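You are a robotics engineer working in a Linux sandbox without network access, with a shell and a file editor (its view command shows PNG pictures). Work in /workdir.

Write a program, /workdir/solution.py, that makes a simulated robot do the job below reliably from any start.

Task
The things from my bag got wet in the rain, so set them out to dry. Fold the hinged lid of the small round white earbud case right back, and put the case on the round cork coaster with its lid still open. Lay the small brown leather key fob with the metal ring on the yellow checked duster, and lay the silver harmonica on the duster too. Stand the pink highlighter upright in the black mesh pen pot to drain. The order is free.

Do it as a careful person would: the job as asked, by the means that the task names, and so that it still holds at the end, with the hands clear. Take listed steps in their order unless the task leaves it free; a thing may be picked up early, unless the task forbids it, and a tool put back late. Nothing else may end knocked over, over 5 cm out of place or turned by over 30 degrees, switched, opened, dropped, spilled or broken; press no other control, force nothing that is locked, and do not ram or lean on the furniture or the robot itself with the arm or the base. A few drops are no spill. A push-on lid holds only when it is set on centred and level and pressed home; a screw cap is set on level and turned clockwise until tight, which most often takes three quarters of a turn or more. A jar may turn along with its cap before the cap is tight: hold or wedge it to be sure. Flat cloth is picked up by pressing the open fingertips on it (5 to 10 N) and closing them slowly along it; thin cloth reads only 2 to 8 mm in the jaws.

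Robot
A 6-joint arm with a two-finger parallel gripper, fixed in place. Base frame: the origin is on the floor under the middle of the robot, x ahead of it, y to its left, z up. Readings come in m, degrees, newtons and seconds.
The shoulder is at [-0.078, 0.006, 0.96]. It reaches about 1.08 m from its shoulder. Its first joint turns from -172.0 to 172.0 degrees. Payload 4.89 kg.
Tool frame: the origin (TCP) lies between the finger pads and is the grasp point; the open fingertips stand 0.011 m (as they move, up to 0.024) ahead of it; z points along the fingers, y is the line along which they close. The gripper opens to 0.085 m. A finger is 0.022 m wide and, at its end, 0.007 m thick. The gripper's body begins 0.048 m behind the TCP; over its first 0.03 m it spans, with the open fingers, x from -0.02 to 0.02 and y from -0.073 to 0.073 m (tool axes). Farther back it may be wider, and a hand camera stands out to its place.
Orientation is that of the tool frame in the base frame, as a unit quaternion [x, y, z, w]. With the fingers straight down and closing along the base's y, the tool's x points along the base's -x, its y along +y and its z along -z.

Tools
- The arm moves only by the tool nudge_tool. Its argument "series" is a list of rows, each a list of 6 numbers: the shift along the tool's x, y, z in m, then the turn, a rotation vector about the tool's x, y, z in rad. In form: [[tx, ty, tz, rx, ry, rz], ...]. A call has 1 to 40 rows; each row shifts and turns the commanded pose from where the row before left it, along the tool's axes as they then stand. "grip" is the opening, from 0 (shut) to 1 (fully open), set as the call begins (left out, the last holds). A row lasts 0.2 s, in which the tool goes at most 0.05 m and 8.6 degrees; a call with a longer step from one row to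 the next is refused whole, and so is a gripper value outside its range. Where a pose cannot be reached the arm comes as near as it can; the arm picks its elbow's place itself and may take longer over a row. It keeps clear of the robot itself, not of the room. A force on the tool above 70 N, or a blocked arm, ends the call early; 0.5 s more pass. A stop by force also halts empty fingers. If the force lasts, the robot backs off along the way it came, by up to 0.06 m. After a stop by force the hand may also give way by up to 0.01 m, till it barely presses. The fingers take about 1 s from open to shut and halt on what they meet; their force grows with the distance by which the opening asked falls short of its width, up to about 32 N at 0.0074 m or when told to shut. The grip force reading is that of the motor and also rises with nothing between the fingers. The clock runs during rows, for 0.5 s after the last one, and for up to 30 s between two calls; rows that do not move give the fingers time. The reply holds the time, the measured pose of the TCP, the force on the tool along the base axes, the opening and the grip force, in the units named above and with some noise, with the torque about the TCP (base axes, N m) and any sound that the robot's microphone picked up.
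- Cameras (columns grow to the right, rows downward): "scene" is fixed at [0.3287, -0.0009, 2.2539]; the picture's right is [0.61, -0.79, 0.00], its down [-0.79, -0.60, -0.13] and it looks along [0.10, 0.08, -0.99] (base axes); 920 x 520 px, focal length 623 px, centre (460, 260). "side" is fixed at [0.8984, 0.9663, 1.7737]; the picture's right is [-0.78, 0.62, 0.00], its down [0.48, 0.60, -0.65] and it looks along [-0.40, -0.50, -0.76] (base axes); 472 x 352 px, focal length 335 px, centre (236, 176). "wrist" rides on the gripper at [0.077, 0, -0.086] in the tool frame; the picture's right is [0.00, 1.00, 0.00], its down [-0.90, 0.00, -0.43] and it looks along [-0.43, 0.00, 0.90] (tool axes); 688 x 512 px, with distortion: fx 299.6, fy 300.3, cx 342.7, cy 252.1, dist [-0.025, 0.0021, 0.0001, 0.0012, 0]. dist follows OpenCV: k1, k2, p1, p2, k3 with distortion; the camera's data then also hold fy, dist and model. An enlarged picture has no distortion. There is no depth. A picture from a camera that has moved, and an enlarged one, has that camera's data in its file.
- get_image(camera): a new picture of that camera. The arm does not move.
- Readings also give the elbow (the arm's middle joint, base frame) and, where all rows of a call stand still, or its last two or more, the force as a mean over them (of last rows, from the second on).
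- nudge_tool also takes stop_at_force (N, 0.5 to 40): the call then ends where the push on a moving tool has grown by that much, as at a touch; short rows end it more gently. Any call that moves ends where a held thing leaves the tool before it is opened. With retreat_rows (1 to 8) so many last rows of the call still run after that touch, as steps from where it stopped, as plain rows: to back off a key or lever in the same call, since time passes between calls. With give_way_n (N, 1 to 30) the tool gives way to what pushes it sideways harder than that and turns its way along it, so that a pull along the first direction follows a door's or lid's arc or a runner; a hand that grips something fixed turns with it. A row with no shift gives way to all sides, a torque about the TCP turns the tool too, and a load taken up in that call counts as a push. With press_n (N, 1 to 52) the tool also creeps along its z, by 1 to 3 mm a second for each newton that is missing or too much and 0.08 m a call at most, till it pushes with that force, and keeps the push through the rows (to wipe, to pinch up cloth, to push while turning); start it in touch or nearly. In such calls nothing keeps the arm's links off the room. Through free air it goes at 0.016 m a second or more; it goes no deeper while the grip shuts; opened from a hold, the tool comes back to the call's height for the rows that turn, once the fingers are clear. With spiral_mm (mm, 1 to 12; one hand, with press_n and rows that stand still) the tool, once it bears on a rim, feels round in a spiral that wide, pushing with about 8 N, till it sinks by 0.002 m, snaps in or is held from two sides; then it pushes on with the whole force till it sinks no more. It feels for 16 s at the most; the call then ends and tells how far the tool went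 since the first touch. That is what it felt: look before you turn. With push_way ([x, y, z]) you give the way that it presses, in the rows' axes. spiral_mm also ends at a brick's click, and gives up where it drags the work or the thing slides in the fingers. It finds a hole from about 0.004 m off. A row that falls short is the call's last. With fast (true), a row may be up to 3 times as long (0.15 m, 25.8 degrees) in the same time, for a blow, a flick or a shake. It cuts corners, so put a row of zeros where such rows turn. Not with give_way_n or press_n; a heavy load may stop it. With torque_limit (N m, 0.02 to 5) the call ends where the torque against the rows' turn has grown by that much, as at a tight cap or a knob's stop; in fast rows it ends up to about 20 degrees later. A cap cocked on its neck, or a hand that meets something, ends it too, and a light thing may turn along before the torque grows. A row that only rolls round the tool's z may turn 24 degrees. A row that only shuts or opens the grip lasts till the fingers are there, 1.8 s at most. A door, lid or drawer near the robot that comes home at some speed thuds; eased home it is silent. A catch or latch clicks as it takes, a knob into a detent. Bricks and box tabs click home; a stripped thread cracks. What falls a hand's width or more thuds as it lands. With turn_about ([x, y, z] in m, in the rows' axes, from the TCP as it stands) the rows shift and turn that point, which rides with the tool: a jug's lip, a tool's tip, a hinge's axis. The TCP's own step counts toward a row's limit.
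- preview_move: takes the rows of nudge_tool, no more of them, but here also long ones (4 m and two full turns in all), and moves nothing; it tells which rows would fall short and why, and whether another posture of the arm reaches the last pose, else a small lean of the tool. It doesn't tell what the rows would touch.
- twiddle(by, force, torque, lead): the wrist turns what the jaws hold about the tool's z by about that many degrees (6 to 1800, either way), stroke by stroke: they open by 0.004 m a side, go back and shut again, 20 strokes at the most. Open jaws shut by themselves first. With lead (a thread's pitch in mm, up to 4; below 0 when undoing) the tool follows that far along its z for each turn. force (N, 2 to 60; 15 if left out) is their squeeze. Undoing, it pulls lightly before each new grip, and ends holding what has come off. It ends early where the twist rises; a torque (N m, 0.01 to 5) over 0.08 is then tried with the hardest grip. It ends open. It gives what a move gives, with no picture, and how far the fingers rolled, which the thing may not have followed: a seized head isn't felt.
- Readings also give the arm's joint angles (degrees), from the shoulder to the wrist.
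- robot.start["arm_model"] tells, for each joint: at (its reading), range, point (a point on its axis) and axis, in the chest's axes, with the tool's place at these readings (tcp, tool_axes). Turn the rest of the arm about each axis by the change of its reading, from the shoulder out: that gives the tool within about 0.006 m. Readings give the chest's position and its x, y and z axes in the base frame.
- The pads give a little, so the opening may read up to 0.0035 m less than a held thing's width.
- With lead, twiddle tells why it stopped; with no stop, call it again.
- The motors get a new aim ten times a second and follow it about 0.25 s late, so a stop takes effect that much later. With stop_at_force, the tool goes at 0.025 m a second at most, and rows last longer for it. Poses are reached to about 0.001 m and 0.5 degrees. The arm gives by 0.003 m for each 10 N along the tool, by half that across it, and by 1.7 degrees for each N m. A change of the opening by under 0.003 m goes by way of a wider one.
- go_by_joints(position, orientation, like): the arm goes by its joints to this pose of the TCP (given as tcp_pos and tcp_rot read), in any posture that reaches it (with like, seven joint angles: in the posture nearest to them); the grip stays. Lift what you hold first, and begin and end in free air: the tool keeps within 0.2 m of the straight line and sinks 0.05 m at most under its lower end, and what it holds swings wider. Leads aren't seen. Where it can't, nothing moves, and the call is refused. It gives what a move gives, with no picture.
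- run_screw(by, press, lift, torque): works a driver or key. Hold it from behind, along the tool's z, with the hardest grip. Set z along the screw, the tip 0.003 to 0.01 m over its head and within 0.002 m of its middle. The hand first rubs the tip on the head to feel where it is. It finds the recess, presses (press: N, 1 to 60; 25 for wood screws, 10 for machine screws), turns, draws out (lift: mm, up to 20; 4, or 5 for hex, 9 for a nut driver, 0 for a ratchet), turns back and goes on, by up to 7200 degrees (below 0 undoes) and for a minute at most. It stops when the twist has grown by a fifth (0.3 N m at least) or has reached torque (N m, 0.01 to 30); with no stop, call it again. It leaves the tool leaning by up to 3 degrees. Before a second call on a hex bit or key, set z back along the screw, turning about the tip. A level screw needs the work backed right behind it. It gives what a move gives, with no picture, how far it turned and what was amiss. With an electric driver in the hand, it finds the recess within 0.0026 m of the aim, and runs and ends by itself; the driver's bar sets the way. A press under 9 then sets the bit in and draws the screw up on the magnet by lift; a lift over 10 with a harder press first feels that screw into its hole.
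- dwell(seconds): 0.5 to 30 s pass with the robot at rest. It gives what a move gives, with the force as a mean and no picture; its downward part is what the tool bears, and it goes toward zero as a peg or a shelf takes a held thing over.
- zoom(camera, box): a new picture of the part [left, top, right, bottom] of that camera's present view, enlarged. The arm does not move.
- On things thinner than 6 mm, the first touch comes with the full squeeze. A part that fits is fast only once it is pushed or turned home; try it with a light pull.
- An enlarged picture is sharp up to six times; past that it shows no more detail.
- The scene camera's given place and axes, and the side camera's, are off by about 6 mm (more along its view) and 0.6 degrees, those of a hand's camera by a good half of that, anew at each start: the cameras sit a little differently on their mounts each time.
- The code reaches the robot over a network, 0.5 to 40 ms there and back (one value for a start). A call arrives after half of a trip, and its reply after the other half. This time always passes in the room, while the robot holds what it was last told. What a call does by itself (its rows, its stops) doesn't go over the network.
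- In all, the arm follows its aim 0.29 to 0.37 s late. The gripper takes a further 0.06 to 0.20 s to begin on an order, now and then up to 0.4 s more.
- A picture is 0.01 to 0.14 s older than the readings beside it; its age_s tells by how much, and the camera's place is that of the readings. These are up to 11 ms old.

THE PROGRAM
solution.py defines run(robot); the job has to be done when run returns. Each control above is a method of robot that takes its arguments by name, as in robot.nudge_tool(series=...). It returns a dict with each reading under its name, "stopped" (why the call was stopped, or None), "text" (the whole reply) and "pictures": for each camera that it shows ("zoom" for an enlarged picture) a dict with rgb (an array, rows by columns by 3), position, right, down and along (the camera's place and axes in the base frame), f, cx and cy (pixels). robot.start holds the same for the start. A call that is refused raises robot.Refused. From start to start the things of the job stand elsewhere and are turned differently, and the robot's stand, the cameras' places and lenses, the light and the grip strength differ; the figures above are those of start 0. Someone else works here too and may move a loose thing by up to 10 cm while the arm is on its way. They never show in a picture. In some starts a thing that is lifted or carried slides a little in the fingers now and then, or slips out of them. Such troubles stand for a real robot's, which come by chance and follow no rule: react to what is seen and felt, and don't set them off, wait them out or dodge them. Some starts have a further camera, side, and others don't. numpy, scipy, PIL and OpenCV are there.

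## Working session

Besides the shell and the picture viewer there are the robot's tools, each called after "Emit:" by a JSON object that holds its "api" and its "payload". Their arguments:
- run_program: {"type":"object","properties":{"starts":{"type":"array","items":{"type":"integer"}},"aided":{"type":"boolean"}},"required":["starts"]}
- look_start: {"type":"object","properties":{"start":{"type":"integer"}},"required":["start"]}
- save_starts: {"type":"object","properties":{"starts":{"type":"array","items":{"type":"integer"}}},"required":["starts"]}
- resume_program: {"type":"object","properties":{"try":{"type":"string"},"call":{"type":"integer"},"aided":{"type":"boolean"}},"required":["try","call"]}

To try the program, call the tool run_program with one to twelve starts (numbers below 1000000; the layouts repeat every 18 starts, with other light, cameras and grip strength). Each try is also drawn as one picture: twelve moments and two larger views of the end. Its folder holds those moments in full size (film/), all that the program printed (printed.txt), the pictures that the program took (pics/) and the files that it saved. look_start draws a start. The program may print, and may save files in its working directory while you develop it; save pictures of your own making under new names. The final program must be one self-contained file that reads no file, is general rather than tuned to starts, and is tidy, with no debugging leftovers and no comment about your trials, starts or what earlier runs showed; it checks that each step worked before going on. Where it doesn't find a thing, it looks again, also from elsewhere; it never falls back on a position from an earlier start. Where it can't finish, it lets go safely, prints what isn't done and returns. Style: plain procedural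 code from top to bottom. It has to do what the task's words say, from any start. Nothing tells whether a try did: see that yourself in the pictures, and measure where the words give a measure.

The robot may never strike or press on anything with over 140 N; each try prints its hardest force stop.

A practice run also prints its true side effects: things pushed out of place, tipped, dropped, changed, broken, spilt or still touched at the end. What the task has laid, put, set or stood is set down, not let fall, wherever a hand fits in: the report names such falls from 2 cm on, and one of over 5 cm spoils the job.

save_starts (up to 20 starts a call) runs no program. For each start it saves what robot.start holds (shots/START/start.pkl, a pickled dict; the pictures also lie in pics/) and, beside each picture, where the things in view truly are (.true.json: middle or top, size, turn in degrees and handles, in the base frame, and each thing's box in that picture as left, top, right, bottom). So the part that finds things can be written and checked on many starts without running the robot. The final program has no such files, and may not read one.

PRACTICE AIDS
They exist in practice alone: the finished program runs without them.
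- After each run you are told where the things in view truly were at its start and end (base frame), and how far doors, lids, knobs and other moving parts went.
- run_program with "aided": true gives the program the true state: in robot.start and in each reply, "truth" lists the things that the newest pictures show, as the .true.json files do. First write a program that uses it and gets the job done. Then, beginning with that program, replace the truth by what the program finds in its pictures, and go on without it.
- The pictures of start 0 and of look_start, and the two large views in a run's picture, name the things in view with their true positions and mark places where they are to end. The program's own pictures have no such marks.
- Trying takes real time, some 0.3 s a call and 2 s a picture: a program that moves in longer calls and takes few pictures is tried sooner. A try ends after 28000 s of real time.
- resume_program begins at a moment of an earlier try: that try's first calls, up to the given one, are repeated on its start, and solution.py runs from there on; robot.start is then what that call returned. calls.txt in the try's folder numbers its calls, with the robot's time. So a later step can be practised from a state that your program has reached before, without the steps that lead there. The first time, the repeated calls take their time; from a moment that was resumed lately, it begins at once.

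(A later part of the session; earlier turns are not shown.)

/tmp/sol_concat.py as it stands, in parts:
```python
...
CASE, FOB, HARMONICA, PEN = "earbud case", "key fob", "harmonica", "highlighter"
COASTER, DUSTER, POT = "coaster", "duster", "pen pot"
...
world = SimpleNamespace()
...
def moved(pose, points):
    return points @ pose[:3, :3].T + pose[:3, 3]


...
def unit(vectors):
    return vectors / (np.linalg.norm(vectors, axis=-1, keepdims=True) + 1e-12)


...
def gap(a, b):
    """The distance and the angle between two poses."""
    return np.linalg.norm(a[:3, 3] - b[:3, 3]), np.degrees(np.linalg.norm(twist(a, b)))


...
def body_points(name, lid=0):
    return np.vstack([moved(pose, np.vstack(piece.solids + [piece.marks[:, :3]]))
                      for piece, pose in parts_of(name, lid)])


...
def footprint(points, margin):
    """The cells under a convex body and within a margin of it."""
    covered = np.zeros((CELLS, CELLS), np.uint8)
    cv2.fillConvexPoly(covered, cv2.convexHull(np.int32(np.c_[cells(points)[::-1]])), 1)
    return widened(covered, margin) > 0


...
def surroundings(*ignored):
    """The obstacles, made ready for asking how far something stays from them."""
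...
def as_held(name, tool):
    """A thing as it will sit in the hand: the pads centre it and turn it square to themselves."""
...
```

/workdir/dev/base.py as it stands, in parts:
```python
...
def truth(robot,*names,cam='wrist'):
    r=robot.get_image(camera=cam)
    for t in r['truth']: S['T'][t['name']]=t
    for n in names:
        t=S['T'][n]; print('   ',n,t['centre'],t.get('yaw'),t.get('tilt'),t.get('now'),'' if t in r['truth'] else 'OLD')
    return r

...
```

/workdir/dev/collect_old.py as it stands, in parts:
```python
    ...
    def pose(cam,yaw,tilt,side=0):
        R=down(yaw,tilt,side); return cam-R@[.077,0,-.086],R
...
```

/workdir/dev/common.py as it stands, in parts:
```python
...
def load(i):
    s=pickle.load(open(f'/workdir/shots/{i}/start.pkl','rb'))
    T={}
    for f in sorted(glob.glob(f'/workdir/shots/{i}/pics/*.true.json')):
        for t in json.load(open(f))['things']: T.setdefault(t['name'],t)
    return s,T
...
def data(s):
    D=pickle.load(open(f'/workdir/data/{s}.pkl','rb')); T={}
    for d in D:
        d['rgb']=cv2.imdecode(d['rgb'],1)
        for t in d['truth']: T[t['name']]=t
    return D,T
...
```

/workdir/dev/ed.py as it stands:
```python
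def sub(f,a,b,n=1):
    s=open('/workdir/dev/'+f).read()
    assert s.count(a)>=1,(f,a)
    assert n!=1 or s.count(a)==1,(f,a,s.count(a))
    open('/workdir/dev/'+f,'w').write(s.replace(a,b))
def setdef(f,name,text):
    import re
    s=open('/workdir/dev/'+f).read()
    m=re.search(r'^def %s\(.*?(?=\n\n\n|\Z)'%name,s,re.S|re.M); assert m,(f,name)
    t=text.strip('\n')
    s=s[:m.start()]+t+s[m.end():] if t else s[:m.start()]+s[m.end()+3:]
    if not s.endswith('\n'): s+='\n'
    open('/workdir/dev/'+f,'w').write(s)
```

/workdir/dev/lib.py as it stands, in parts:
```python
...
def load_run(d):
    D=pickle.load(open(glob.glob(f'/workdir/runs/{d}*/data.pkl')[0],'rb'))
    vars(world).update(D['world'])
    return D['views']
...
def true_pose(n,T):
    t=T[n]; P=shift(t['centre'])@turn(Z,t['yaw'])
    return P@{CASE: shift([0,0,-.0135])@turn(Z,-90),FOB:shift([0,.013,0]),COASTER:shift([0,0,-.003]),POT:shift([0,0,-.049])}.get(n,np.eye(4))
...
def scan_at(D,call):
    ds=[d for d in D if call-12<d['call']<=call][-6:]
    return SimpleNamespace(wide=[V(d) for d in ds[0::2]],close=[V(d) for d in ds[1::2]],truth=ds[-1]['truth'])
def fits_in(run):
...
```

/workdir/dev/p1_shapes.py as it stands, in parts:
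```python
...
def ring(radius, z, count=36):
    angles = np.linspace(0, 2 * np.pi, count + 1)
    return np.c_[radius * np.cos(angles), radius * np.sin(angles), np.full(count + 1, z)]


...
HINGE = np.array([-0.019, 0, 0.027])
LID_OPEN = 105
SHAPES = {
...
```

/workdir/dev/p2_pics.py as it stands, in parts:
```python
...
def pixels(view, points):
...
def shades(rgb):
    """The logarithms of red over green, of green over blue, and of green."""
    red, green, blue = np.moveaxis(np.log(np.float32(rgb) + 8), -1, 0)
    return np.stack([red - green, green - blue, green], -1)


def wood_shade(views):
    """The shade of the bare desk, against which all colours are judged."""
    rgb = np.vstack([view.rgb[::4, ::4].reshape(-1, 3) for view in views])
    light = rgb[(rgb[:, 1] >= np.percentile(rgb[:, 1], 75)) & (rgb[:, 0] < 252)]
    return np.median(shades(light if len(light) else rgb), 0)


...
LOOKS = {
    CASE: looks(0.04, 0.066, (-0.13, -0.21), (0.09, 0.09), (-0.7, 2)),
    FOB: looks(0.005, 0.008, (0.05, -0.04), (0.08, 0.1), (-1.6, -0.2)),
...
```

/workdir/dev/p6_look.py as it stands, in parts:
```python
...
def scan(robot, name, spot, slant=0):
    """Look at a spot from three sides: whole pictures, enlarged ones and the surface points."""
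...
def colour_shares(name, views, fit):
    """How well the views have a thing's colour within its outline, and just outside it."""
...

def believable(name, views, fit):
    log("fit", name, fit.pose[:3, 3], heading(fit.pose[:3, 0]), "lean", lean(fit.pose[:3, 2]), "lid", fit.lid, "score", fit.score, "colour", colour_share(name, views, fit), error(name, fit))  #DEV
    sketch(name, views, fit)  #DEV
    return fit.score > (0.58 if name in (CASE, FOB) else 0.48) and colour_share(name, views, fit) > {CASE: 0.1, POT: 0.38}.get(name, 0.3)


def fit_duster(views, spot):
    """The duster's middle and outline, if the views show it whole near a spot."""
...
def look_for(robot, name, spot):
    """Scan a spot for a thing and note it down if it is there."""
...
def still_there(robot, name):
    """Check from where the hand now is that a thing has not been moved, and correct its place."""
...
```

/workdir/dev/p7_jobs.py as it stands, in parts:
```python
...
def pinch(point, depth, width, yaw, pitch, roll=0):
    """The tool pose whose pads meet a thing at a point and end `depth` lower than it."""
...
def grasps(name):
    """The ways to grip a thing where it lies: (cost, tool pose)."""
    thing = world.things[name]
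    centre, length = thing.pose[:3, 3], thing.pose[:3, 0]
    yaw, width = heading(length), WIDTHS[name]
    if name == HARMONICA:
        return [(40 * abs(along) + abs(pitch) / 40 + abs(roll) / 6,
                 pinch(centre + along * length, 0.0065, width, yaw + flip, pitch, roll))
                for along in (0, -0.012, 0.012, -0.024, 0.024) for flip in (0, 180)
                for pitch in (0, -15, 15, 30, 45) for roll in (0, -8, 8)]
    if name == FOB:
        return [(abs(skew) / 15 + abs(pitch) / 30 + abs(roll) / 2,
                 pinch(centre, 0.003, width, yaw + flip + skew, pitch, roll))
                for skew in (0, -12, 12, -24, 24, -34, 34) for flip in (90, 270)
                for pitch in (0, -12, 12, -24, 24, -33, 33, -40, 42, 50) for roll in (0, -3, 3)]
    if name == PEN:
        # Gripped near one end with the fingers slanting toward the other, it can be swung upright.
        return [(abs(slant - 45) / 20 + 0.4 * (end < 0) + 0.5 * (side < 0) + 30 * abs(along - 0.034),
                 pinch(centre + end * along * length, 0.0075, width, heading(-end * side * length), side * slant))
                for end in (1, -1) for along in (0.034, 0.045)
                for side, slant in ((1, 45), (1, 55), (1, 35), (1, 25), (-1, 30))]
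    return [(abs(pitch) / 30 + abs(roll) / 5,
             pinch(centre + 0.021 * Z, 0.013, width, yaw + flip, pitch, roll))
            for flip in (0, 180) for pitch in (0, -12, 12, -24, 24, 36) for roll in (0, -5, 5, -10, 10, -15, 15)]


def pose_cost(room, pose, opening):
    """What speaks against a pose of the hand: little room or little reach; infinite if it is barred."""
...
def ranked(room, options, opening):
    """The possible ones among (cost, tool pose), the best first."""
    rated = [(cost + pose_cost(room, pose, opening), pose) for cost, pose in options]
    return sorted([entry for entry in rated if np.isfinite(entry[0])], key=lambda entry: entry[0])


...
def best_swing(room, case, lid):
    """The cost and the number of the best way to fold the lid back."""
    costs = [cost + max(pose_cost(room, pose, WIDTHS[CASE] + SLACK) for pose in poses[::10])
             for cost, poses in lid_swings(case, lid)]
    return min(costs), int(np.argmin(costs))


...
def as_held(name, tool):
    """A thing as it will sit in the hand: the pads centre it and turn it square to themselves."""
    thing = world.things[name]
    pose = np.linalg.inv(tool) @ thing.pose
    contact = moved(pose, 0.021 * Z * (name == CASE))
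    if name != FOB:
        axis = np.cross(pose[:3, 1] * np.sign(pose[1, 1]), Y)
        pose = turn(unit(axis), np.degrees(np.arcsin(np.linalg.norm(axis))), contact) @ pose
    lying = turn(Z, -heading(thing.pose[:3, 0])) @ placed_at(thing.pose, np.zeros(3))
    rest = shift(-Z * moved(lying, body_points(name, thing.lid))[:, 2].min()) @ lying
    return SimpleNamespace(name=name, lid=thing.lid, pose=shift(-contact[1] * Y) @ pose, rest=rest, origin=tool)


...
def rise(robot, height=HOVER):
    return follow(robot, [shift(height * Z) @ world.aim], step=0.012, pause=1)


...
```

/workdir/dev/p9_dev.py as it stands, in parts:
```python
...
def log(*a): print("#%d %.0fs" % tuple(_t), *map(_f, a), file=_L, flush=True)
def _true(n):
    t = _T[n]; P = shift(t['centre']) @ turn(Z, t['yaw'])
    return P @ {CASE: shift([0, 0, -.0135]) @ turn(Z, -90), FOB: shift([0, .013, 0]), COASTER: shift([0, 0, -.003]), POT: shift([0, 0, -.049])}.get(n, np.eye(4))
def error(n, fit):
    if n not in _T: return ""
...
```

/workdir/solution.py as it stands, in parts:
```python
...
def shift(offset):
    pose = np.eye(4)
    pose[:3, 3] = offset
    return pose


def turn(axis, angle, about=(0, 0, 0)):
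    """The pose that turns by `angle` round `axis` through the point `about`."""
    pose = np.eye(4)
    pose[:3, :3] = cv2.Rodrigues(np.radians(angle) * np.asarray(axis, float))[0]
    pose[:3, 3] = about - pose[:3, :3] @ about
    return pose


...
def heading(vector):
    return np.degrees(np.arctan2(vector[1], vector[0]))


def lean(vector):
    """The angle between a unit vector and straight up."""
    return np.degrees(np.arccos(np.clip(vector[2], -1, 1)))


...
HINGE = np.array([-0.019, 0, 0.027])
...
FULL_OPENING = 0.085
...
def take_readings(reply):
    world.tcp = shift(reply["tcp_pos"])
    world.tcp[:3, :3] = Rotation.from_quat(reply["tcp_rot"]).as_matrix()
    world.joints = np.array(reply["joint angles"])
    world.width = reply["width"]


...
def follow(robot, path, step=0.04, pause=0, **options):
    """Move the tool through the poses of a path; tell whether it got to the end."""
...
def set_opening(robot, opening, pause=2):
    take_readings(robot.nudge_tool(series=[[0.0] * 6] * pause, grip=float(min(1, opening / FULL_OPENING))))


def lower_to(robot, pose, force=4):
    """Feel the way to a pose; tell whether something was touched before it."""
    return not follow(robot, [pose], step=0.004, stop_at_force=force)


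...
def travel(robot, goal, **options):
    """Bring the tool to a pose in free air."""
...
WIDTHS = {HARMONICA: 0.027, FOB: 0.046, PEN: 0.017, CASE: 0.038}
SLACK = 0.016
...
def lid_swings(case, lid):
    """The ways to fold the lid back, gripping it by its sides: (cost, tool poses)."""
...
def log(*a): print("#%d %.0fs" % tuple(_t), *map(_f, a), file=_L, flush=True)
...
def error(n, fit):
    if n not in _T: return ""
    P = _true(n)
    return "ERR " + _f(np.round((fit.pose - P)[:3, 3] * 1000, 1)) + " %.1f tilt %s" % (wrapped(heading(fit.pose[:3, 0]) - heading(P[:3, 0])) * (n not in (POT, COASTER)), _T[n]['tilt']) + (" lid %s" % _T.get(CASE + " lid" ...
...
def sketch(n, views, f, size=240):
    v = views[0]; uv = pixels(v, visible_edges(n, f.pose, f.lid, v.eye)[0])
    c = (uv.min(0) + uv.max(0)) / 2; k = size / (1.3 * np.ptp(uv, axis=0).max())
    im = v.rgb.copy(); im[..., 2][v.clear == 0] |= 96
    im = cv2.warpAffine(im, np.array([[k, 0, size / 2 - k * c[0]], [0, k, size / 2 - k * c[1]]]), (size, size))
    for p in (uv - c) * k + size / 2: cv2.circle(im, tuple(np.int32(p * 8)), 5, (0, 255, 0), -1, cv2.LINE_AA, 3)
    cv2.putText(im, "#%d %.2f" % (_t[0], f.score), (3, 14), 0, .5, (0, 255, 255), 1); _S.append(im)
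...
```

```bash
cd /workdir/dev; cat > c10.py <<'EOF'
from lib import *
np.set_printoptions(precision=2)
for s in (36,38,39,40,41):
    r=f'007_start{s}'; D=load_run(r); print(s,world.wood)
    fs=[f for f in fits_in(r) if f.scan and f.ok and f.name==CASE]
    for f in fs[:3]:
        S=scan_at(D,f.call); out=[]
        for v in (S.wide[0],S.close[0]):
            m=np.zeros_like(v.clear); cv2.fillConvexPoly(m,cv2.convexHull(np.int32(pixels(v,moved(true_pose(CASE,S.truth),body_points(CASE,30))))),1)
            sh=shades(v.rgb[m>0])-world.wood; sh=sh[sh[:,2]>np.percentile(sh[:,2],40)]; out+=[np.median(sh,0)]
        print('  ',f.call,*out,'wood here',wood_shade(S.wide)-world.wood)
EOF
python3 c10.py
```

```text
36 [0.15 0.26 5.3 ]
   105 [-0.13 -0.19  0.17] [-0.12 -0.17  0.15] wood here [ 0.01  0.04 -0.06]
   332 [-0.08 -0.17  0.08] [-0.07 -0.17 -0.01] wood here [ 0.01  0.01 -0.01]
   355 [-0.06 -0.15  0.03] [-0.06 -0.15 -0.12] wood here [ 0.01  0.01 -0.02]
38 [0.15 0.28 5.36]
   105 [-0.11 -0.19  0.14] [-0.04 -0.12  0.02] wood here [-0.    0.01  0.  ]
   719 [-0.07 -0.17  0.01] [-0.03 -0.17 -0.14] wood here [ 0.    0.01 -0.02]
   742 [-0.01 -0.13 -0.22] [-0.01 -0.13 -0.63] wood here [0.01 0.01 0.01]
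39 [0.16 0.33 5.37]
   105 [-0.12 -0.21  0.15] [-0.08 -0.15  0.1 ] wood here [-0.04 -0.01 -0.01]
   379 [-0.15 -0.19  0.19] [-0.08 -0.17  0.11] wood here [ 0.01  0.02 -0.  ]
   402 [-0.1  -0.12  0.13] [-0.02 -0.09 -0.02] wood here [ 0.02  0.02 -0.01]
40 [0.15 0.3  5.33]
   106 [-0.14 -0.2   0.24] [-0.08 -0.15  0.12] wood here [0.   0.02 0.02]
   333 [-0.08 -0.18  0.11] [-0.06 -0.15  0.01] wood here [-0.  0.  0.]
   356 [-0.05 -0.17  0.02] [-0.04 -0.16 -0.03] wood here [0.01 0.02 0.01]
41 [0.09 0.25 5.36]
   106 [-0.11 -0.19  0.12] [-0.07 -0.14  0.12] wood here [ 0.    0.01 -0.02]
   563 [-0.07 -0.18  0.11] [-0.04 -0.15 -0.05] wood here [ 0.02  0.01 -0.01]
   589 [-0.07 -0.18  0.14] [-0.04 -0.15 -0.05] wood here [ 0.02  0.01 -0.02]
```

```bash
cd /workdir/dev; python3 - <<'EOF'
from ed import *
sub('p2_pics.py','(-0.13, -0.21), (0.09, 0.09), (-0.7, 2)','(-0.09, -0.18), (0.09, 0.09), (-0.7, 2)')
setdef('p6_look.py','believable','''
def believable(name, views, fit):
    within, around = colour_shares(name, views, fit)
    log("fit", name, fit.pose[:3, 3], heading(fit.pose[:3, 0]), "lean %.0f" % lean(fit.pose[:3, 2]), "lid", fit.lid, "around %.2f" % around, "score %.2f" % fit.score, "colour %.2f" % within, error(name, fit))  #DEV
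    sketch(name, views, fit)  #DEV
    return fit.score + (within - around) / 4 > 0.6 and (within > 0.12 or fit.score > 0.7)
''')
EOF
cat > mkx.py <<'EOF'
import sys,glob,pickle,base64,zlib,numpy as np
run,exp=sys.argv[1:3]
w=pickle.load(open(glob.glob(f'/workdir/runs/{run}*/data.pkl')[0],'rb'))['world']
w={k:w[k] for k in 'mount desk wood arm chest base camera camera_tcp heights solid things last_place'.split()}
w['camera'].rgb=None; w['heights']=np.float32(np.round(w['heights']*1000)/1000)
src=''.join(open(f).read() for f in sorted(glob.glob('/workdir/dev/p[0-9]_*.py')))
src+='''
import base64,zlib
def begin(robot):
    vars(world).update(pickle.loads(zlib.decompress(base64.b64decode(%r))))
    take_readings(robot.dwell(seconds=.5)); world.aim, world.steady = world.tcp, 3
    world.overview=[]; world.held, world.handled, world.measured = None, set(), set(); world.undone={}
'''%base64.b64encode(zlib.compress(pickle.dumps(w)))+open(exp).read()+'\n_run=exp\n'
open('/workdir/solution.py','w').write(src); compile(src,'s','exec'); print(len(src))
EOF
cat > x1.py <<'EOF'
def exp(robot):
    begin(robot)
    def tr(tag):
        robot.get_image(camera="wrist"); t=_T[CASE]; log(tag,t['centre'],t['yaw'],t['tilt'],_T[CASE+' lid']['now'],world.width)
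    tr('start')
    case=look_for(robot,CASE,np.r_[_T[CASE]['centre'][:2],.752]).fit
    first = lid_swings(case.pose, case.lid)[0][1][0]
    travel(robot, shift(0.045 * Z) @ first, grip=(WIDTHS[CASE] + SLACK) / FULL_OPENING)
    still_there(robot, CASE); case = world.things[CASE]
    first = lid_swings(case.pose, case.lid)[0][1][0]
    lower_to(robot, first)
    at=lambda a: case.pose @ turn(-Y, a-case.lid, HINGE) @ np.linalg.inv(case.pose) @ first
    now=case.lid
    for goal in (96,99,101,103,104,105,106,107,108,109,110):
        set_opening(robot, WIDTHS[CASE] + 0.004, 1)
        set_opening(robot, WIDTHS[CASE] - 0.005, 3)
        follow(robot,[at(a) for a in np.linspace(now,goal,int((goal-now)/4)+2)[1:]],pause=1,stop_at_force=15); now=goal
        tr('held %d'%goal)
        set_opening(robot, world.width + 0.005,5)
        tr('   free')
        if _T[CASE]['tilt']>20: break
EOF
python3 mkx.py 007_start40 x1.py
```

```text
169031
```

Emit:
{"api": "resume_program", "payload": {"try": "007_start40", "call": 333, "aided": true}}

```text
start 40: the program ran to its end; ended at 494 s after 24 calls; force stops 0; side effects: none; picture: runs/008_start40/film.png
truly, at the start (base frame, m): earbud case lid middle [0.148, 0.791, 0.796], turned to 29.7 degrees (shut 0.0, open 105.0); earbud case middle [0.154, 0.789, 0.767], turned 74.0 degrees; coaster middle [0.351, 0.476, 0.753], turned 159.0 degrees; key fob middle [0.315, 0.77, 0.756], turned -139.0 degrees; duster middle [0.449, 0.275, 0.751], its own corners [[0.338, 0.155, 0.751], [0.553, 0.16, 0.753], [0.551, 0.379, 0.753], [0.336, 0.375, 0.752]], 100% lying open; harmonica middle [0.56, 0.631, 0.76], turned 10.0 degrees; highlighter middle [0.441, 0.635, 0.758], turned -101.0 degrees; pen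 pot middle [0.68, 0.583, 0.799], turned 65.0 degrees
truly, at the end (base frame, m): earbud case lid middle [0.348, 0.542, 0.763], turned to 88.9 degrees (shut 0.0, open 105.0); earbud case middle [0.348, 0.501, 0.771], turned 3.0 degrees; coaster middle [0.351, 0.476, 0.753], turned 159.0 degrees; key fob middle [0.45, 0.246, 0.754], turned 180.0 degrees; duster middle [0.449, 0.275, 0.751], its own corners [[0.338, 0.155, 0.751], [0.553, 0.16, 0.753], [0.551, 0.379, 0.753], [0.336, 0.375, 0.752]], 100% lying open; harmonica middle [0.447, 0.315, 0.761], turned 0.0 degrees; highlighter middle [0.678, 0.584, 0.815], turned -39.0 degrees; pen pot middle [0.679, 0.583, 0.799], turned 65.0 degrees; memory stick middle [0.674, 0.675, 0.754], turned 20.0 degrees; computer mouse middle [0.4, 0.89, 0.772], turned 8.0 degrees; mixer middle [0.72, 0.36, 0.772], turned -90.0 degrees; left mouse button middle [0.384, 0.91, 0.774], slid to -0.0 (shut 0.0, open 0.001); aa battery middle [0.602, 0.2, 0.757], turned 70.0 degrees; desk mat middle [0.213, 0.891, 0.751], turned 0.0 degrees; right mouse button middle [0.41, 0.913, 0.774], slid to -0.0 (shut 0.0, open 0.001); teaspoon middle [0.67, 0.755, 0.757], turned 10.0 degrees
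truly, parts that move: earbud case lid turns from 0 (shut) to 105 (open) degrees: 29.7 at the start, 28.5 to 88.9 on the way, 88.9 at the end; right arrow key slides from 0 (shut) to 4 (open) mm: -0 at the start, -0 to -0 on the way, -0 at the end; A5 piano key turns from 0 (shut) to 3 (open) degrees: -0 at the start, -0 to -0 on the way, -0 at the end; G5 piano key turns from 0 (shut) to 3 (open) degrees: -0 at the start, -0 to -0 on the way, -0 at the end; B5 piano key turns from 0 (shut) to 3 (open) degrees: -0 at the start, -0 to -0 on the way, -0 at the end; F5 piano key turns from 0 (shut) to 3 (open) degrees: -0 at the start, -0 to -0 on the way, -0 at the end; E5 piano key turns from 0 (shut) to 3 (open) degrees: -0 at the start, -0 to -0 on the way, -0 at the end; PgDn key slides from 0 (shut) to 4 (open) mm: -0 at the start, -0 to -0 on the way, -0 at the end
```

```bash
cd /workdir/runs; cut -c1-150 $(ls -d 0* | tail -1)/log.txt
```

```text
#2 466s start [0.351, 0.474, 0.77] 0 0 29.5 0.0849
#14 474s fit earbud case [0.35,0.474,0.7568] -90.44 lean 0 lid 30.14 around 0.00 score 0.80 colour 0.59 ERR [-1.0,-0.0,0.3] -0.4 tilt 0 lid 29.5
#17 482s fit earbud case [0.35,0.4734,0.7568] -90.03 lean 0 lid 29.92 around 0.00 score 0.70 colour 0.34 ERR [-1.0,-0.6,0.3] -0.0 tilt 0 lid 29.5
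#22 492s held 96 [0.35, 0.472, 0.77] 0 6 87.8 0.0373
#23 494s MOVED earbud case [0.35, 0.472, 0.77] 0 [0.348, 0.501, 0.771] 3 64 last seen 22 tcp [0.3501,0.5107,0.8164]
#24 494s    free [0.348, 0.501, 0.771] 3 64 88.9 0.042
#24 494s cpu 6.234 undone {} {'harmonica': ([0.447, 0.315, 0.761], 0), 'key fob': ([0.45, 0.246, 0.754], 1), 'highlighter': ([0.678, 0.584, 0.815], 90
```

```bash
cd /workdir/dev; cat > x1.py <<'EOF'
def exp(robot):
    begin(robot)
    def tr(tag):
        f=robot.dwell(seconds=.5)['wrist_force']
        robot.get_image(camera="wrist"); t=_T[CASE]; log(tag,t['centre'],t['yaw'],t['tilt'],_T[CASE+' lid']['now'],world.width,f)
    tr('start')
    case=look_for(robot,CASE,np.r_[_T[CASE]['centre'][:2],.752]).fit
    first = lid_swings(case.pose, case.lid)[0][1][0]
    travel(robot, shift(0.045 * Z) @ first, grip=(WIDTHS[CASE] + SLACK) / FULL_OPENING)
    still_there(robot, CASE); case = world.things[CASE]
    first = lid_swings(case.pose, case.lid)[0][1][0]
    lower_to(robot, first)
    at=lambda a: case.pose @ turn(-Y, a-case.lid, HINGE) @ np.linalg.inv(case.pose) @ first
    F=case.pose[:3,0]
    now=case.lid
    for goal,fw in ((105,1),(103,1),(101,1),(103,2),(105,2),(107,2),(105,.5),(107,1),(103,.5),(103,0),(105,0),(109,1),(110,1),(111,1),(112,1)):
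        set_opening(robot, WIDTHS[CASE] + 0.004, 1)
        set_opening(robot, WIDTHS[CASE] - 0.005, 3)
        up=shift(.003*Z)
        follow(robot,[up@at(a) for a in np.linspace(now,118,int((118-now)/4)+2)],pause=1,stop_at_force=15); now=goal
        tr('over')
        follow(robot,[shift(-.003*fw*F)@up@at(goal)],pause=1)
        tr('back')
        t=not follow(robot,[shift(.004*(fw*F-Z))@at(goal)],step=.0005,stop_at_force=2)
        tr('held %d %.1f %s %.1f'%(goal,fw,t,1000*(world.tcp-at(goal))[2,3]))
        set_opening(robot, world.width + 0.005,5)
        tr('   free')
        if _T[CASE]['tilt']>20: break
        follow(robot,[at(goal)],pause=1)
EOF
python3 mkx.py 007_start40 x1.py
```

```text
169488
```

Emit:
{"api": "resume_program", "payload": {"try": "007_start40", "call": 333, "aided": true}}

```text
start 40: the program ran to its end; ended at 506 s after 33 calls; force stops 0; side effects: none; picture: runs/009_start40/film.png
truly, at the start (base frame, m): earbud case lid middle [0.148, 0.791, 0.796], turned to 29.7 degrees (shut 0.0, open 105.0); earbud case middle [0.154, 0.789, 0.767], turned 74.0 degrees; coaster middle [0.351, 0.476, 0.753], turned 159.0 degrees; key fob middle [0.315, 0.77, 0.756], turned -139.0 degrees; duster middle [0.449, 0.275, 0.751], its own corners [[0.338, 0.155, 0.751], [0.553, 0.16, 0.753], [0.551, 0.379, 0.753], [0.336, 0.375, 0.752]], 100% lying open; harmonica middle [0.56, 0.631, 0.76], turned 10.0 degrees; highlighter middle [0.441, 0.635, 0.758], turned -101.0 degrees; pen pot middle [0.68, 0.583, 0.799], turned 65.0 degrees
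truly, at the end (base frame, m): earbud case lid middle [0.354, 0.524, 0.769], turned to 87.1 degrees (shut 0.0, open 105.0); earbud case middle [0.353, 0.483, 0.771], turned -1.0 degrees; coaster middle [0.351, 0.476, 0.753], turned 159.0 degrees; key fob middle [0.45, 0.246, 0.754], turned 180.0 degrees; duster middle [0.449, 0.275, 0.751], its own corners [[0.338, 0.155, 0.751], [0.553, 0.16, 0.753], [0.551, 0.379, 0.753], [0.336, 0.375, 0.752]], 100% lying open; harmonica middle [0.447, 0.315, 0.761], turned 0.0 degrees; highlighter middle [0.678, 0.584, 0.815], turned -39.0 degrees; pen pot middle [0.679, 0.583, 0.799], turned 65.0 degrees; memory stick middle [0.674, 0.675, 0.754], turned 20.0 degrees; computer mouse middle [0.4, 0.89, 0.772], turned 8.0 degrees; left mouse button middle [0.384, 0.91, 0.774], slid to -0.0 (shut 0.0, open 0.001); mixer middle [0.72, 0.36, 0.772], turned -90.0 degrees; aa battery middle [0.602, 0.2, 0.757], turned 70.0 degrees; desk mat middle [0.213, 0.891, 0.751], turned 0.0 degrees; right mouse button middle [0.41, 0.913, 0.774], slid to -0.0 (shut 0.0, open 0.001); teaspoon middle [0.67, 0.755, 0.757], turned 10.0 degrees
truly, parts that move: earbud case lid turns from 0 (shut) to 105 (open) degrees: 29.7 at the start, 28.1 to 105 on the way, 87.1 at the end; microphone fader slides from 0 (shut) to 60 (open) mm: 0 at the start, 0 to 0 on the way, 0 at the end; keyboard fader slides from 0 (shut) to 60 (open) mm: 0 at the start, 0 to 0 on the way, 0 at the end; computer fader slides from 0 (shut) to 60 (open) mm: 0 at the start, 0 to 0 on the way, 0 at the end; main fader slides from 0 (shut) to 60 (open) mm: 0 at the start, 0 to 0 on the way, 0 at the end; microphone gain knob turns from -135 (shut) to 135 (open) degrees: -135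 at the start, -135 to -135 on the way, -135 at the end; keyboard gain knob turns from -135 (shut) to 135 (open) degrees: -135 at the start, -135 to -135 on the way, -135 at the end; computer gain knob turns from -135 (shut) to 135 (open) degrees: -135 at the start, -135 to -135 on the way, -135 at the end
```

```bash
cd /workdir/runs; grep -v short $(ls -d 0* | tail -1)/log.txt | cut -d' ' -f3- | cut -c1-110 | tail -n +4
```

```text
MOVED earbud case [0.348, 0.474, 0.77] 1 [0.349, 0.472, 0.777] 0 11 last seen 21 tcp [0.3481,0.4725,0.8127]
over [0.349, 0.472, 0.778] 0 11 105 0.038 [0.5, -0.1, 0.6]
MOVED earbud case [0.349, 0.472, 0.778] 0 [0.35, 0.478, 0.772] 1 2 last seen 24 tcp [0.349,0.5222,0.8093]
back [0.35, 0.478, 0.772] 1 2 105 0.038 [-0.4, -0.6, 0.3]
MOVED earbud case [0.35, 0.478, 0.772] 1 [0.351, 0.468, 0.771] 1 16 last seen 27 tcp [0.3502,0.5198,0.8141]
held 105 1.0 False -3.8 [0.351, 0.468, 0.771] 1 16 87.1 0.038 [-0.2, -0.5, -0.1]
MOVED earbud case [0.351, 0.468, 0.771] 1 [0.353, 0.483, 0.771] -1 56 last seen 30 tcp [0.3509,0.5127,0.8076]
   free [0.353, 0.483, 0.771] -1 56 87.1 0.0427 [-0.1, 0.6, 0.6]
cpu 5.925 undone {} {'harmonica': ([0.447, 0.315, 0.761], 0), 'key fob': ([0.45, 0.246, 0.754], 1), 'highlight
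```

```bash
cd /workdir/dev; python3 - <<'EOF'
from lib import *
D=load_run('007_start40')
S=scan_at(D,356); print(S.truth[CASE],S.truth[CASE+' lid'])
for mu in (.2,.27):
  for lid in (0,30,55,80,105):
    pts=body_points(CASE,lid); com=(1-mu)*np.array([0,0,.0135])+mu*moved(turn(-Y,lid,HINGE),.035*Z)
    a,b=np.meshgrid(np.radians(np.arange(-180,180,3)),np.radians(np.arange(-87,88,3)))
    u=np.stack([np.sin(a)*np.cos(b),np.sin(b),np.cos(a)*np.cos(b)],-1)
    h=(u@(com-pts).T).max(-1); m=h<=ndimage.minimum_filter(h,7,mode=('nearest','wrap'))
    print(mu,lid,[(int(np.degrees(x)),int(np.degrees(y)),round(float(z)*1000,1)) for x,y,z in zip(a[m],b[m],h[m])])
EOF
```

```text
{'name': 'earbud case', 'centre': [0.345, 0.497, 0.771], 'size': [0.038, 0.038, 0.027], 'yaw': 7.0, 'tilt': 57, 'foot_top_z': [0.745, 0.798], 'call': 356} {'name': 'earbud case lid', 'centre': [0.341, 0.539, 0.762], 'handles': [[0.338, 0.555, 0.771]], 'moves': 'turns', 'axis': [-0.98, -0.11, -0.17], 'pivot': [0.343, 0.519, 0.763], 'now': 104.9, 'shut_open': [0.0, 105.0], 'call': 356}
0.2 0 [(-87, -84, 18.9), (87, -84, 18.9), (-57, -81, 18.9), (57, -81, 18.9), (-24, -72, 18.7), (24, -72, 18.7), (-87, -69, 18.9), (87, -69, 18.9), (-54, -63, 18.6), (54, -63, 18.6), (-33, -54, 18.8), (33, -54, 18.8), (-87, -51, 18.9), (87, -51, 18.9), (-66, -48, 18.7), (66, -48, 18.7), (-90, -36, 18.9), (-69, -36, 18.7), (69, -36, 18.7), (90, -36, 18.9), (-54, -29, 18.8), (54, -29, 18.8), (-90, -24, 18.9), (-72, -21, 18.7), (72, -21, 18.7), (-57, -18, 18.8), (57, -18, 18.8), (-75, -6, 18.7), (-59, -6, 18.8), (59, -6, 18.8), (75, -6, 18.7), (90, -6, 18.9), (-180, 0, 26.6), (0, 0, 17.8), (-75, 6, 18.7), (-59, 6, 18.8), (59, 6, 18.8), (75, 6, 18.7), (90, 6, 18.9), (-90, 9, 18.9), (-57, 18, 18.8), (57, 18, 18.8), (-72, 21, 18.7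), (72, 21, 18.7), (-90, 24, 18.9), (90, 24, 18.9), (-54, 29, 18.8), (54, 29, 18.8), (-69, 36, 18.7), (69, 36, 18.7), (90, 36, 18.9), (-90, 39, 18.9), (-66, 48, 18.7), (66, 48, 18.7), (-90, 54, 18.9), (-33, 54, 18.8), (33, 54, 18.8), (90, 54, 18.9), (-54, 63, 18.6), (54, 63, 18.6), (90, 66, 18.9), (-87, 69, 18.9), (-24, 72, 18.7), (24, 72, 18.7), (-57, 81, 18.9), (57, 81, 18.9), (-87, 84, 18.9), (87, 84, 18.9)]
0.2 30 [(-90, -87, 19.0), (-24, -72, 19.3), (29, -72, 18.9), (-54, -63, 19.6), (72, -36, 18.1), (75, -21, 18.0), (-90, -6, 20.3), (-75, -6, 20.4), (75, -6, 17.9), (0, 0, 19.5), (-75, 6, 20.4), (75, 6, 17.9), (-90, 9, 20.2), (75, 21, 18.0), (72, 36, 18.1), (-54, 63, 19.6), (-24, 72, 19.3), (29, 72, 18.9), (-90, 87, 19.0)]
0.2 55 [(-90, -87, 19.1), (69, -36, 17.2), (69, -21, 17.0), (69, -6, 17.0), (0, 0, 20.2), (69, 6, 17.0), (69, 21, 17.0), (69, 36, 17.2), (-90, 87, 19.1)]
0.2 80 [(-90, -87, 19.2), (59, -6, 15.9), (0, 0, 20.2), (-129, 6, 22.7), (59, 6, 15.9), (-90, 87, 19.2)]
0.2 105 [(-90, -87, 19.3), (48, -6, 15.6), (-141, -3, 21.8), (0, 0, 19.5), (-141, 3, 21.8), (48, 6, 15.6), (-90, 87, 19.3)]
0.27 0 [(-87, -84, 18.9), (87, -84, 18.9), (-24, -72, 19.1), (24, -72, 19.1), (-90, -66, 19.0), (90, -66, 18.9), (-54, -63, 19.0), (54, -63, 19.0), (-90, -54, 18.9), (90, -54, 19.0), (-66, -51, 19.1), (66, -51, 19.1), (-90, -36, 18.9), (-72, -36, 19.1), (72, -36, 19.1), (90, -36, 18.9), (-90, -24, 18.9), (90, -24, 19.0), (-75, -21, 19.1), (75, -21, 19.1), (-90, -6, 18.9), (-75, -6, 19.1), (75, -6, 19.1), (90, -6, 18.9), (-180, 0, 25.1), (0, 0, 19.3), (-75, 6, 19.1), (75, 6, 19.1), (90, 6, 18.9), (-90, 9, 18.9), (-75, 21, 19.1), (75, 21, 19.1), (-90, 24, 18.9), (90, 24, 18.9), (-72, 36, 19.1), (72, 36, 19.1), (90, 36, 18.9), (-90, 39, 18.9), (-66, 51, 19.1), (66, 51, 19.1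), (-90, 54, 18.9), (90, 54, 18.9), (-54, 63, 19.0), (54, 63, 19.0), (90, 66, 18.9), (-90, 69, 18.9), (-24, 72, 19.1), (24, 72, 19.1), (-87, 84, 18.9), (87, 84, 18.9)]
0.27 30 [(-90, -87, 19.1), (81, -21, 17.9), (81, -6, 17.8), (0, 0, 21.6), (81, 6, 17.8), (81, 21, 17.9), (-90, 87, 19.1)]
0.27 55 [(-90, -87, 19.2), (69, -36, 17.1), (69, -21, 16.9), (72, -3, 16.9), (0, 0, 22.6), (72, 3, 16.9), (69, 21, 16.9), (69, 36, 17.1), (-90, 87, 19.2)]
0.27 80 [(-90, -87, 19.3), (59, -6, 15.7), (0, 0, 22.6), (-129, 6, 22.5), (59, 6, 15.7), (-90, 87, 19.3)]
0.27 105 [(-141, -87, 19.5), (-90, -87, 19.4), (48, -6, 15.4), (-141, -3, 21.5), (-141, 3, 21.5), (48, 6, 15.4), (-141, 87, 19.5), (-90, 87, 19.4)]
```

```bash
cd /workdir/dev; python3 - <<'EOF'
from ed import *
sub('p7_jobs.py','''    return [(abs(pitch) / 30 + abs(roll) / 5,
             pinch(centre + 0.021 * Z, 0.013, width, yaw + flip, pitch, roll))
''','''    waist, top = moved(thing.pose, WAIST), thing.pose[:3, 2]
    if lean(top) > 20:
        # The hand leans with a fallen case, so that it leans as far the other way once the case stands.
        return [(abs(bias) / 20, pinch(waist, 0.01, width, heading(-flip * top), flip * lean(top) / 2 + 8 + bias))
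                for flip in (1, -1) for bias in (0, -8, 8, -16, 16, -24, 24)]
    return [(abs(pitch) / 30 + abs(roll) / 5, pinch(waist, 0.013, width, yaw + flip, pitch, roll))
''')
sub('p1_shapes.py','''LID_OPEN = 105''','''WAIST = np.array([0, 0, 0.021])
LID_OPEN = 105''')
sub('p7_jobs.py','''0.021 * Z * (name == CASE))
    if name != FOB:
        axis = np.cross(pose[:3, 1] * np.sign(pose[1, 1]), Y)
        pose = turn(unit(axis), np.degrees(np.arcsin(np.linalg.norm(axis))), contact) @ pose''','''WAIST * (name == CASE))
    if name != FOB:
        up = tool[2, :3]
        pose = turn(unit(np.cross(Y, up)), np.degrees(np.arcsin(up[1])), contact) @ pose''')
sub('p9_dev.py','''    t = _T[n]; P = shift(t['centre']) @ turn(Z, t['yaw'])
''','''    t = _T[n]; P = shift(t['centre']) @ turn(Z, t['yaw'])
    if n == CASE and t['tilt'] > 1: return _case(_T)
''')
sub('p9_dev.py','''def _true(n):''','''def _case(T):
    t, l = T[CASE], T[CASE + " lid"]; y = -unit(np.array(l['axis'], float)); c = np.array(t['centre'])
    a = unit(np.cross(y, (.3, .2, .9))); B = np.eye(4); B[:3, :3] = np.c_[a, y, np.cross(a, y)]
    Ps = [shift(c) @ B @ turn(Y, k) @ shift(-.0135 * Z) for k in np.arange(0, 360, .5)]
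    return min(Ps, key=lambda P: np.linalg.norm(moved(P, HINGE) - l['pivot']) ** 2 * 1e6 + (lean(P[:3, 2]) - t['tilt']) ** 2)
def _true(n):''')
EOF
cat > x2.py <<'EOF'
def exp(robot):
    begin(robot); rng=np.random.default_rng(1); spot=np.array([.5,.56,.75]); world.heights[footprint(spot+ring(.09,0),0)]=0
    def tr(tag):
        robot.get_image(camera="wrist"); t=_T[CASE]; P=_true(CASE); log(tag,t['centre'],t['tilt'],'up',np.round(P[2,:3],2),'lid',_T[CASE+' lid']['now'],world.width)
        world.things[CASE]=SimpleNamespace(pose=P,lid=_T[CASE+' lid']['now']); return world.things[CASE]
    def to(h):
        c=tr('held'); del world.things[CASE]
        opts=[shift(spot+h*Z)@turn(Z,a)@np.linalg.inv(c.pose)@world.tcp for a in range(0,360,15)]
        room=surroundings(COASTER)
        T=min(opts,key=lambda T:pose_cost(room,T,.054)+best_swing(room,T@np.linalg.inv(world.tcp)@c.pose,30)[0]+gap(T,world.tcp)[1]/100)
        follow(robot,[shift(.02*Z)@T,shift(.004*Z)@T],pause=1); return T
    def grip():
        c=tr('lies'); o=ranked(surroundings(CASE,COASTER),grasps(CASE),.054); T=o[0][1]
        travel(robot,shift(.06*Z)@T,grip=.06/.085); lower_to(robot,T); set_opening(robot,.044,1); set_opening(robot,0,3); rise(robot,.02)
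    for k in range(10):
        T=to((.02,.03,.04,.05,.025)[k%5]-.004)
        if k>=3: follow(robot,[world.aim@turn(unit(rng.normal(size=3)*(1,1,0)),6 if k<6 else 20)],pause=1)
        way=unit(rng.normal(size=3)*(1,1,0))*.04*(k%2)
        follow(robot,[shift(-way)@world.aim]); follow(robot,[shift(2*way)@world.aim],step=.03,pause=3,grip=1); rise(robot,.08)
        robot.dwell(seconds=3); c=tr('DROPPED %d'%k)
        scan(robot,CASE,np.r_[_T[CASE]['centre'][:2],.752]); _K[-1]['tag']='drop'
        c=tr('lies')
        if c.lid<20 or lean(c.pose[:3,2])>20:
            grip(); T=to(0); lower_to(robot,shift(-.004*Z)@T,3); set_opening(robot,.043); set_opening(robot,.054); rise(robot,.05)
            c=tr('stands')
            if c.lid<20:
                scan(robot,CASE,np.r_[_T[CASE]['centre'][:2],.752]); _K[-1]['tag']='drop'
                n=best_swing(surroundings(CASE,COASTER),c.pose,c.lid)[1]; poses=lid_swings(c.pose,c.lid)[n][1]
                travel(robot,shift(.045*Z)@poses[0],grip=.054/.085); lower_to(robot,poses[0]); set_opening(robot,.042,1); set_opening(robot,.033,3)
                follow(robot,poses[1:7],pause=1); tr('lid held'); set_opening(robot,.043); set_opening(robot,.054); rise(robot,.05)
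        grip()
EOF
python3 mkx.py 007_start40 x2.py
```

```text
171096
```

Emit:
{"api": "resume_program", "payload": {"try": "007_start40", "call": 313, "aided": true}}

```text
start 40: the program ran to its end; ended at 1184 s after 468 calls; force stops 0; side effects: earbud lid is still touched; picture: runs/010_start40/film.png
truly, at the start (base frame, m): earbud case lid middle [0.148, 0.791, 0.796], turned to 29.7 degrees (shut 0.0, open 105.0); earbud case middle [0.154, 0.789, 0.767], turned 74.0 degrees; coaster middle [0.351, 0.476, 0.753], turned 159.0 degrees; key fob middle [0.315, 0.77, 0.756], turned -139.0 degrees; duster middle [0.449, 0.275, 0.751], its own corners [[0.338, 0.155, 0.751], [0.553, 0.16, 0.753], [0.551, 0.379, 0.753], [0.336, 0.375, 0.752]], 100% lying open; harmonica middle [0.56, 0.631, 0.76], turned 10.0 degrees; highlighter middle [0.441, 0.635, 0.758], turned -101.0 degrees; pen pot middle [0.68, 0.583, 0.799], turned 65.0 degrees
truly, at the end (base frame, m): earbud case lid middle [0.511, 0.532, 0.791], turned to 0.3 degrees (shut 0.0, open 105.0); earbud case middle [0.508, 0.551, 0.784], turned -179.0 degrees; coaster middle [0.351, 0.476, 0.753], turned 159.0 degrees; key fob middle [0.45, 0.246, 0.754], turned 180.0 degrees; duster middle [0.449, 0.275, 0.751], its own corners [[0.338, 0.155, 0.751], [0.553, 0.16, 0.753], [0.551, 0.379, 0.753], [0.336, 0.375, 0.752]], 100% lying open; harmonica middle [0.447, 0.315, 0.761], turned 0.0 degrees; highlighter middle [0.678, 0.584, 0.815], turned -39.0 degrees; pen pot middle [0.679, 0.583, 0.799], turned 65.0 degrees; memory stick middle [0.674, 0.675, 0.754], turned 20.0 degrees; mixer middle [0.72, 0.36, 0.772], turned -90.0 degrees; teaspoon middle [0.67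, 0.755, 0.757], turned 10.0 degrees; microphone middle [0.82, 0.615, 0.865], turned -90.0 degrees; mug middle [0.64, 0.85, 0.797], turned 150.0 degrees; aa battery middle [0.602, 0.2, 0.757], turned 70.0 degrees; computer mouse middle [0.4, 0.89, 0.772], turned 8.0 degrees; aa battery middle [0.633, 0.188, 0.757], turned 95.0 degrees
truly, parts that move: earbud case lid turns from 0 (shut) to 105 (open) degrees: 29.7 at the start, -0 to 42.2 on the way, 0.3 at the end; right arrow key slides from 0 (shut) to 4 (open) mm: -0 at the start, -0 to -0 on the way, -0 at the end; A5 piano key turns from 0 (shut) to 3 (open) degrees: -0 at the start, -0 to -0 on the way, -0 at the end; G5 piano key turns from 0 (shut) to 3 (open) degrees: -0 at the start, -0 to -0 on the way, -0 at the end; B5 piano key turns from 0 (shut) to 3 (open) degrees: -0 at the start, -0 to -0 on the way, -0 at the end; F5 piano key turns from 0 (shut) to 3 (open) degrees: -0 at the start, -0 to -0 on the way, -0 at the end; E5 piano key turns from 0 (shut) to 3 (open) degrees: -0 at the start, -0 to -0 on the way, -0 at the end; PgDn key slides from 0 (shut) to 4 (open) mm: -0 at the start, -0 to -0 on the way, -0 at the end
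```

```bash
cd /workdir/runs; grep -E "DROP|stands|lid held" $(ls -d 0* | tail -1)/log.txt | cut -d' ' -f1,3- | cut -c1-110
```

```text
#8 DROPPED 0 [0.508, 0.541, 0.765] 70 up [-0.87,-0.36,0.34] lid 15.1 0.0855
#35 stands [0.498, 0.56, 0.764] 0 up [0.0,0.0,1.0] lid 11.8 0.0535
#55 lid held [0.499, 0.562, 0.764] 2 up [-0.03,0.0,1.0] lid 39.5 0.0376
#72 DROPPED 1 [0.487, 0.568, 0.766] 78 up [0.9,-0.38,0.21] lid 34.1 0.0852
#99 stands [0.501, 0.562, 0.764] 0 up [0.0,0.0,1.0] lid 34.4 0.0543
#113 DROPPED 2 [0.482, 0.538, 0.765] 70 up [-0.36,0.87,0.34] lid 17.8 0.085
#140 stands [0.501, 0.56, 0.764] 0 up [0.0,0.0,1.0] lid 15.2 0.0543
#160 lid held [0.501, 0.561, 0.764] 0 up [0.0,0.0,1.0] lid 42.2 0.0379
#178 DROPPED 3 [0.53, 0.565, 0.764] 0 up [0.0,0.0,1.0] lid 37.1 0.0847
#206 DROPPED 4 [0.516, 0.615, 0.764] 0 up [0.0,0.0,1.0] lid 37 0.0851
#234 DROPPED 5 [0.5, 0.579, 0.766] 78 up [0.9,0.38,0.21] lid 33.3 0.0854
#261 stands [0.5, 0.56, 0.764] 0 up [0.0,0.0,1.0] lid 33.5 0.0544
#276 DROPPED 6 [0.495, 0.556, 0.764] 0 up [0.0,0.0,1.0] lid 30.9 0.0851
#304 DROPPED 7 [0.533, 0.561, 0.765] 70 up [0.87,0.36,0.35] lid 25.3 0.0852
#331 stands [0.5, 0.56, 0.764] 0 up [0.0,0.0,1.0] lid 21.1 0.0539
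#346 DROPPED 8 [0.477, 0.573, 0.765] 70 up [-0.36,-0.87,0.34] lid -0 0.0849
#373 stands [0.481, 0.529, 0.765] 70 up [-0.36,0.87,0.34] lid -0 0.0538
#393 lid held [0.482, 0.52, 0.765] 70 up [-0.36,0.87,0.34] lid -0 0.0333
#411 DROPPED 9 [0.517, 0.514, 0.765] 70 up [-0.87,0.36,0.34] lid -0 0.0852
#438 stands [0.501, 0.56, 0.764] 0 up [0.0,0.0,1.0] lid -0 0.0541
#458 lid held [0.501, 0.563, 0.775] 28 up [0.47,0.01,0.88] lid 0.5 0.0351
```

```bash
cd /workdir/dev; cat > x3.py <<'EOF'
def exp(robot):
    begin(robot); room=surroundings(CASE,COASTER) ; home=shift([.351,.470,.756])@turn(Z,-90)
    def tr(tag):
        robot.get_image(camera="wrist"); t=_T[CASE]; P=_true(CASE); log(tag,t['centre'],t['tilt'],'up',np.round(P[2,:3],2),'lid',_T[CASE+' lid']['now'],world.width)
        world.things[CASE]=SimpleNamespace(pose=P,lid=_T[CASE+' lid']['now']); return world.things[CASE]
    def go(T): follow(robot,[shift(.05*Z)@T,T],step=.025,pause=1,grip=.056/.085)
    def free(): set_opening(robot,world.width+.005,4); follow(robot,[world.aim]*3+[shift(.05*Z)@world.aim],grip=.056/.085,step=.015)
    for tilt,h in ((0,.5),(0,1.5),(0,3),(-3,0),(-3,1.5),(-6,0),(-10,0),(2,0),(2,1.5),(4,0),(-6,1.5),(-15,0),(-1.5,1),(-3,3),(0,-.5),(-3,-.5)):
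        c=tr('now')
        for _ in range(3):
          if lean(c.pose[:3,2])>20:
            o=[g for g in ranked(room,grasps(CASE),.054) if g[1][:3,1]@c.pose[:3,1]<0]
            go(o[0][1]); set_opening(robot,.044,1); set_opening(robot,0,3); hd=as_held(CASE,world.tcp); rise(robot,.02)
            T=home@np.linalg.inv(hd.pose); follow(robot,[shift(.02*Z)@T,shift(.004*Z)@T]); t=lower_to(robot,shift(-.008*Z)@T,3); tr('  B held %s %.1f'%(t,1000*(world.tcp-T)[2,3])); free(); c=tr('  B free')
        if lean(c.pose[:3,2])>20: return
        c.pose[2,3]=.756
        side=moved(c.pose@turn(-Y,c.lid,HINGE),Z*HINGE[2]); first=pinch(side,.0055,.038,heading(c.pose[:3,0]),40-(105-c.lid))
        at=lambda a: c.pose @ turn(-Y, a-c.lid, HINGE) @ np.linalg.inv(c.pose) @ first
        go(first); set_opening(robot,.042,1); set_opening(robot,.033,3)
        T=shift(h/1000*Z)@c.pose@turn(-Y,tilt,(-.009*np.sign(tilt),0,0))@np.linalg.inv(c.pose)@at(105)
        follow(robot,[shift(.003*Z)@at(a) for a in np.linspace(c.lid,115,int((115-c.lid)/4)+2)]+[shift(.002*Z)@T,T],pause=2)
        tr('A held %s %s'%(tilt,h)); free(); tr('A free')
EOF
python3 mkx.py 007_start40 x3.py
```

```text
170669
```

Emit:
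{"api": "resume_program", "payload": {"try": "007_start40", "call": 333, "aided": true}}

```text
start 40: the program ran to its end; ended at 894 s after 309 calls; force stops 0; side effects: none; picture: runs/011_start40/film.png
truly, at the start (base frame, m): earbud case lid middle [0.148, 0.791, 0.796], turned to 29.7 degrees (shut 0.0, open 105.0); earbud case middle [0.154, 0.789, 0.767], turned 74.0 degrees; coaster middle [0.351, 0.476, 0.753], turned 159.0 degrees; key fob middle [0.315, 0.77, 0.756], turned -139.0 degrees; duster middle [0.449, 0.275, 0.751], its own corners [[0.338, 0.155, 0.751], [0.553, 0.16, 0.753], [0.551, 0.379, 0.753], [0.336, 0.375, 0.752]], 100% lying open; harmonica middle [0.56, 0.631, 0.76], turned 10.0 degrees; highlighter middle [0.441, 0.635, 0.758], turned -101.0 degrees; pen pot middle [0.68, 0.583, 0.799], turned 65.0 degrees
truly, at the end (base frame, m): earbud case lid middle [0.361, 0.538, 0.763], turned to 104.7 degrees (shut 0.0, open 105.0); earbud case middle [0.36, 0.496, 0.771], turned -8.0 degrees; coaster middle [0.351, 0.475, 0.753], turned 159.0 degrees; key fob middle [0.45, 0.246, 0.754], turned 180.0 degrees; duster middle [0.449, 0.275, 0.751], its own corners [[0.338, 0.155, 0.751], [0.553, 0.16, 0.753], [0.551, 0.379, 0.753], [0.336, 0.375, 0.752]], 100% lying open; harmonica middle [0.447, 0.315, 0.761], turned 0.0 degrees; highlighter middle [0.678, 0.584, 0.815], turned -39.0 degrees; pen pot middle [0.679, 0.583, 0.799], turned 65.0 degrees; aa battery middle [0.602, 0.2, 0.757], turned 70.0 degrees; mixer middle [0.72, 0.36, 0.772], turned -90.0 degrees; memory stick middle [0.674, 0.675, 0.754], turned 20.0 degrees; aa battery middle [0.633, 0.188, 0.757], turned 95.0 degrees; computer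 mouse middle [0.4, 0.89, 0.772], turned 8.0 degrees
truly, parts that move: earbud case lid turns from 0 (shut) to 105 (open) degrees: 29.7 at the start, 28.8 to 105 on the way, 104.7 at the end; microphone fader slides from 0 (shut) to 60 (open) mm: 0 at the start, 0 to 0 on the way, 0 at the end; keyboard fader slides from 0 (shut) to 60 (open) mm: 0 at the start, 0 to 0 on the way, 0 at the end; computer fader slides from 0 (shut) to 60 (open) mm: 0 at the start, 0 to 0 on the way, 0 at the end; main fader slides from 0 (shut) to 60 (open) mm: 0 at the start, 0 to 0 on the way, 0 at the end; microphone gain knob turns from -135 (shut) to 135 (open) degrees: -135 at the start, -135 to -135 on the way, -135 at the end; keyboard gain knob turns from -135 (shut) to 135 (open) degrees: -135 at the start, -135 to -135 on the way, -135 at the end; computer gain knob turns from -135 (shut) to 135 (open) degrees: -135 at the start, -135 to -135 on the way, -135 at the end
```

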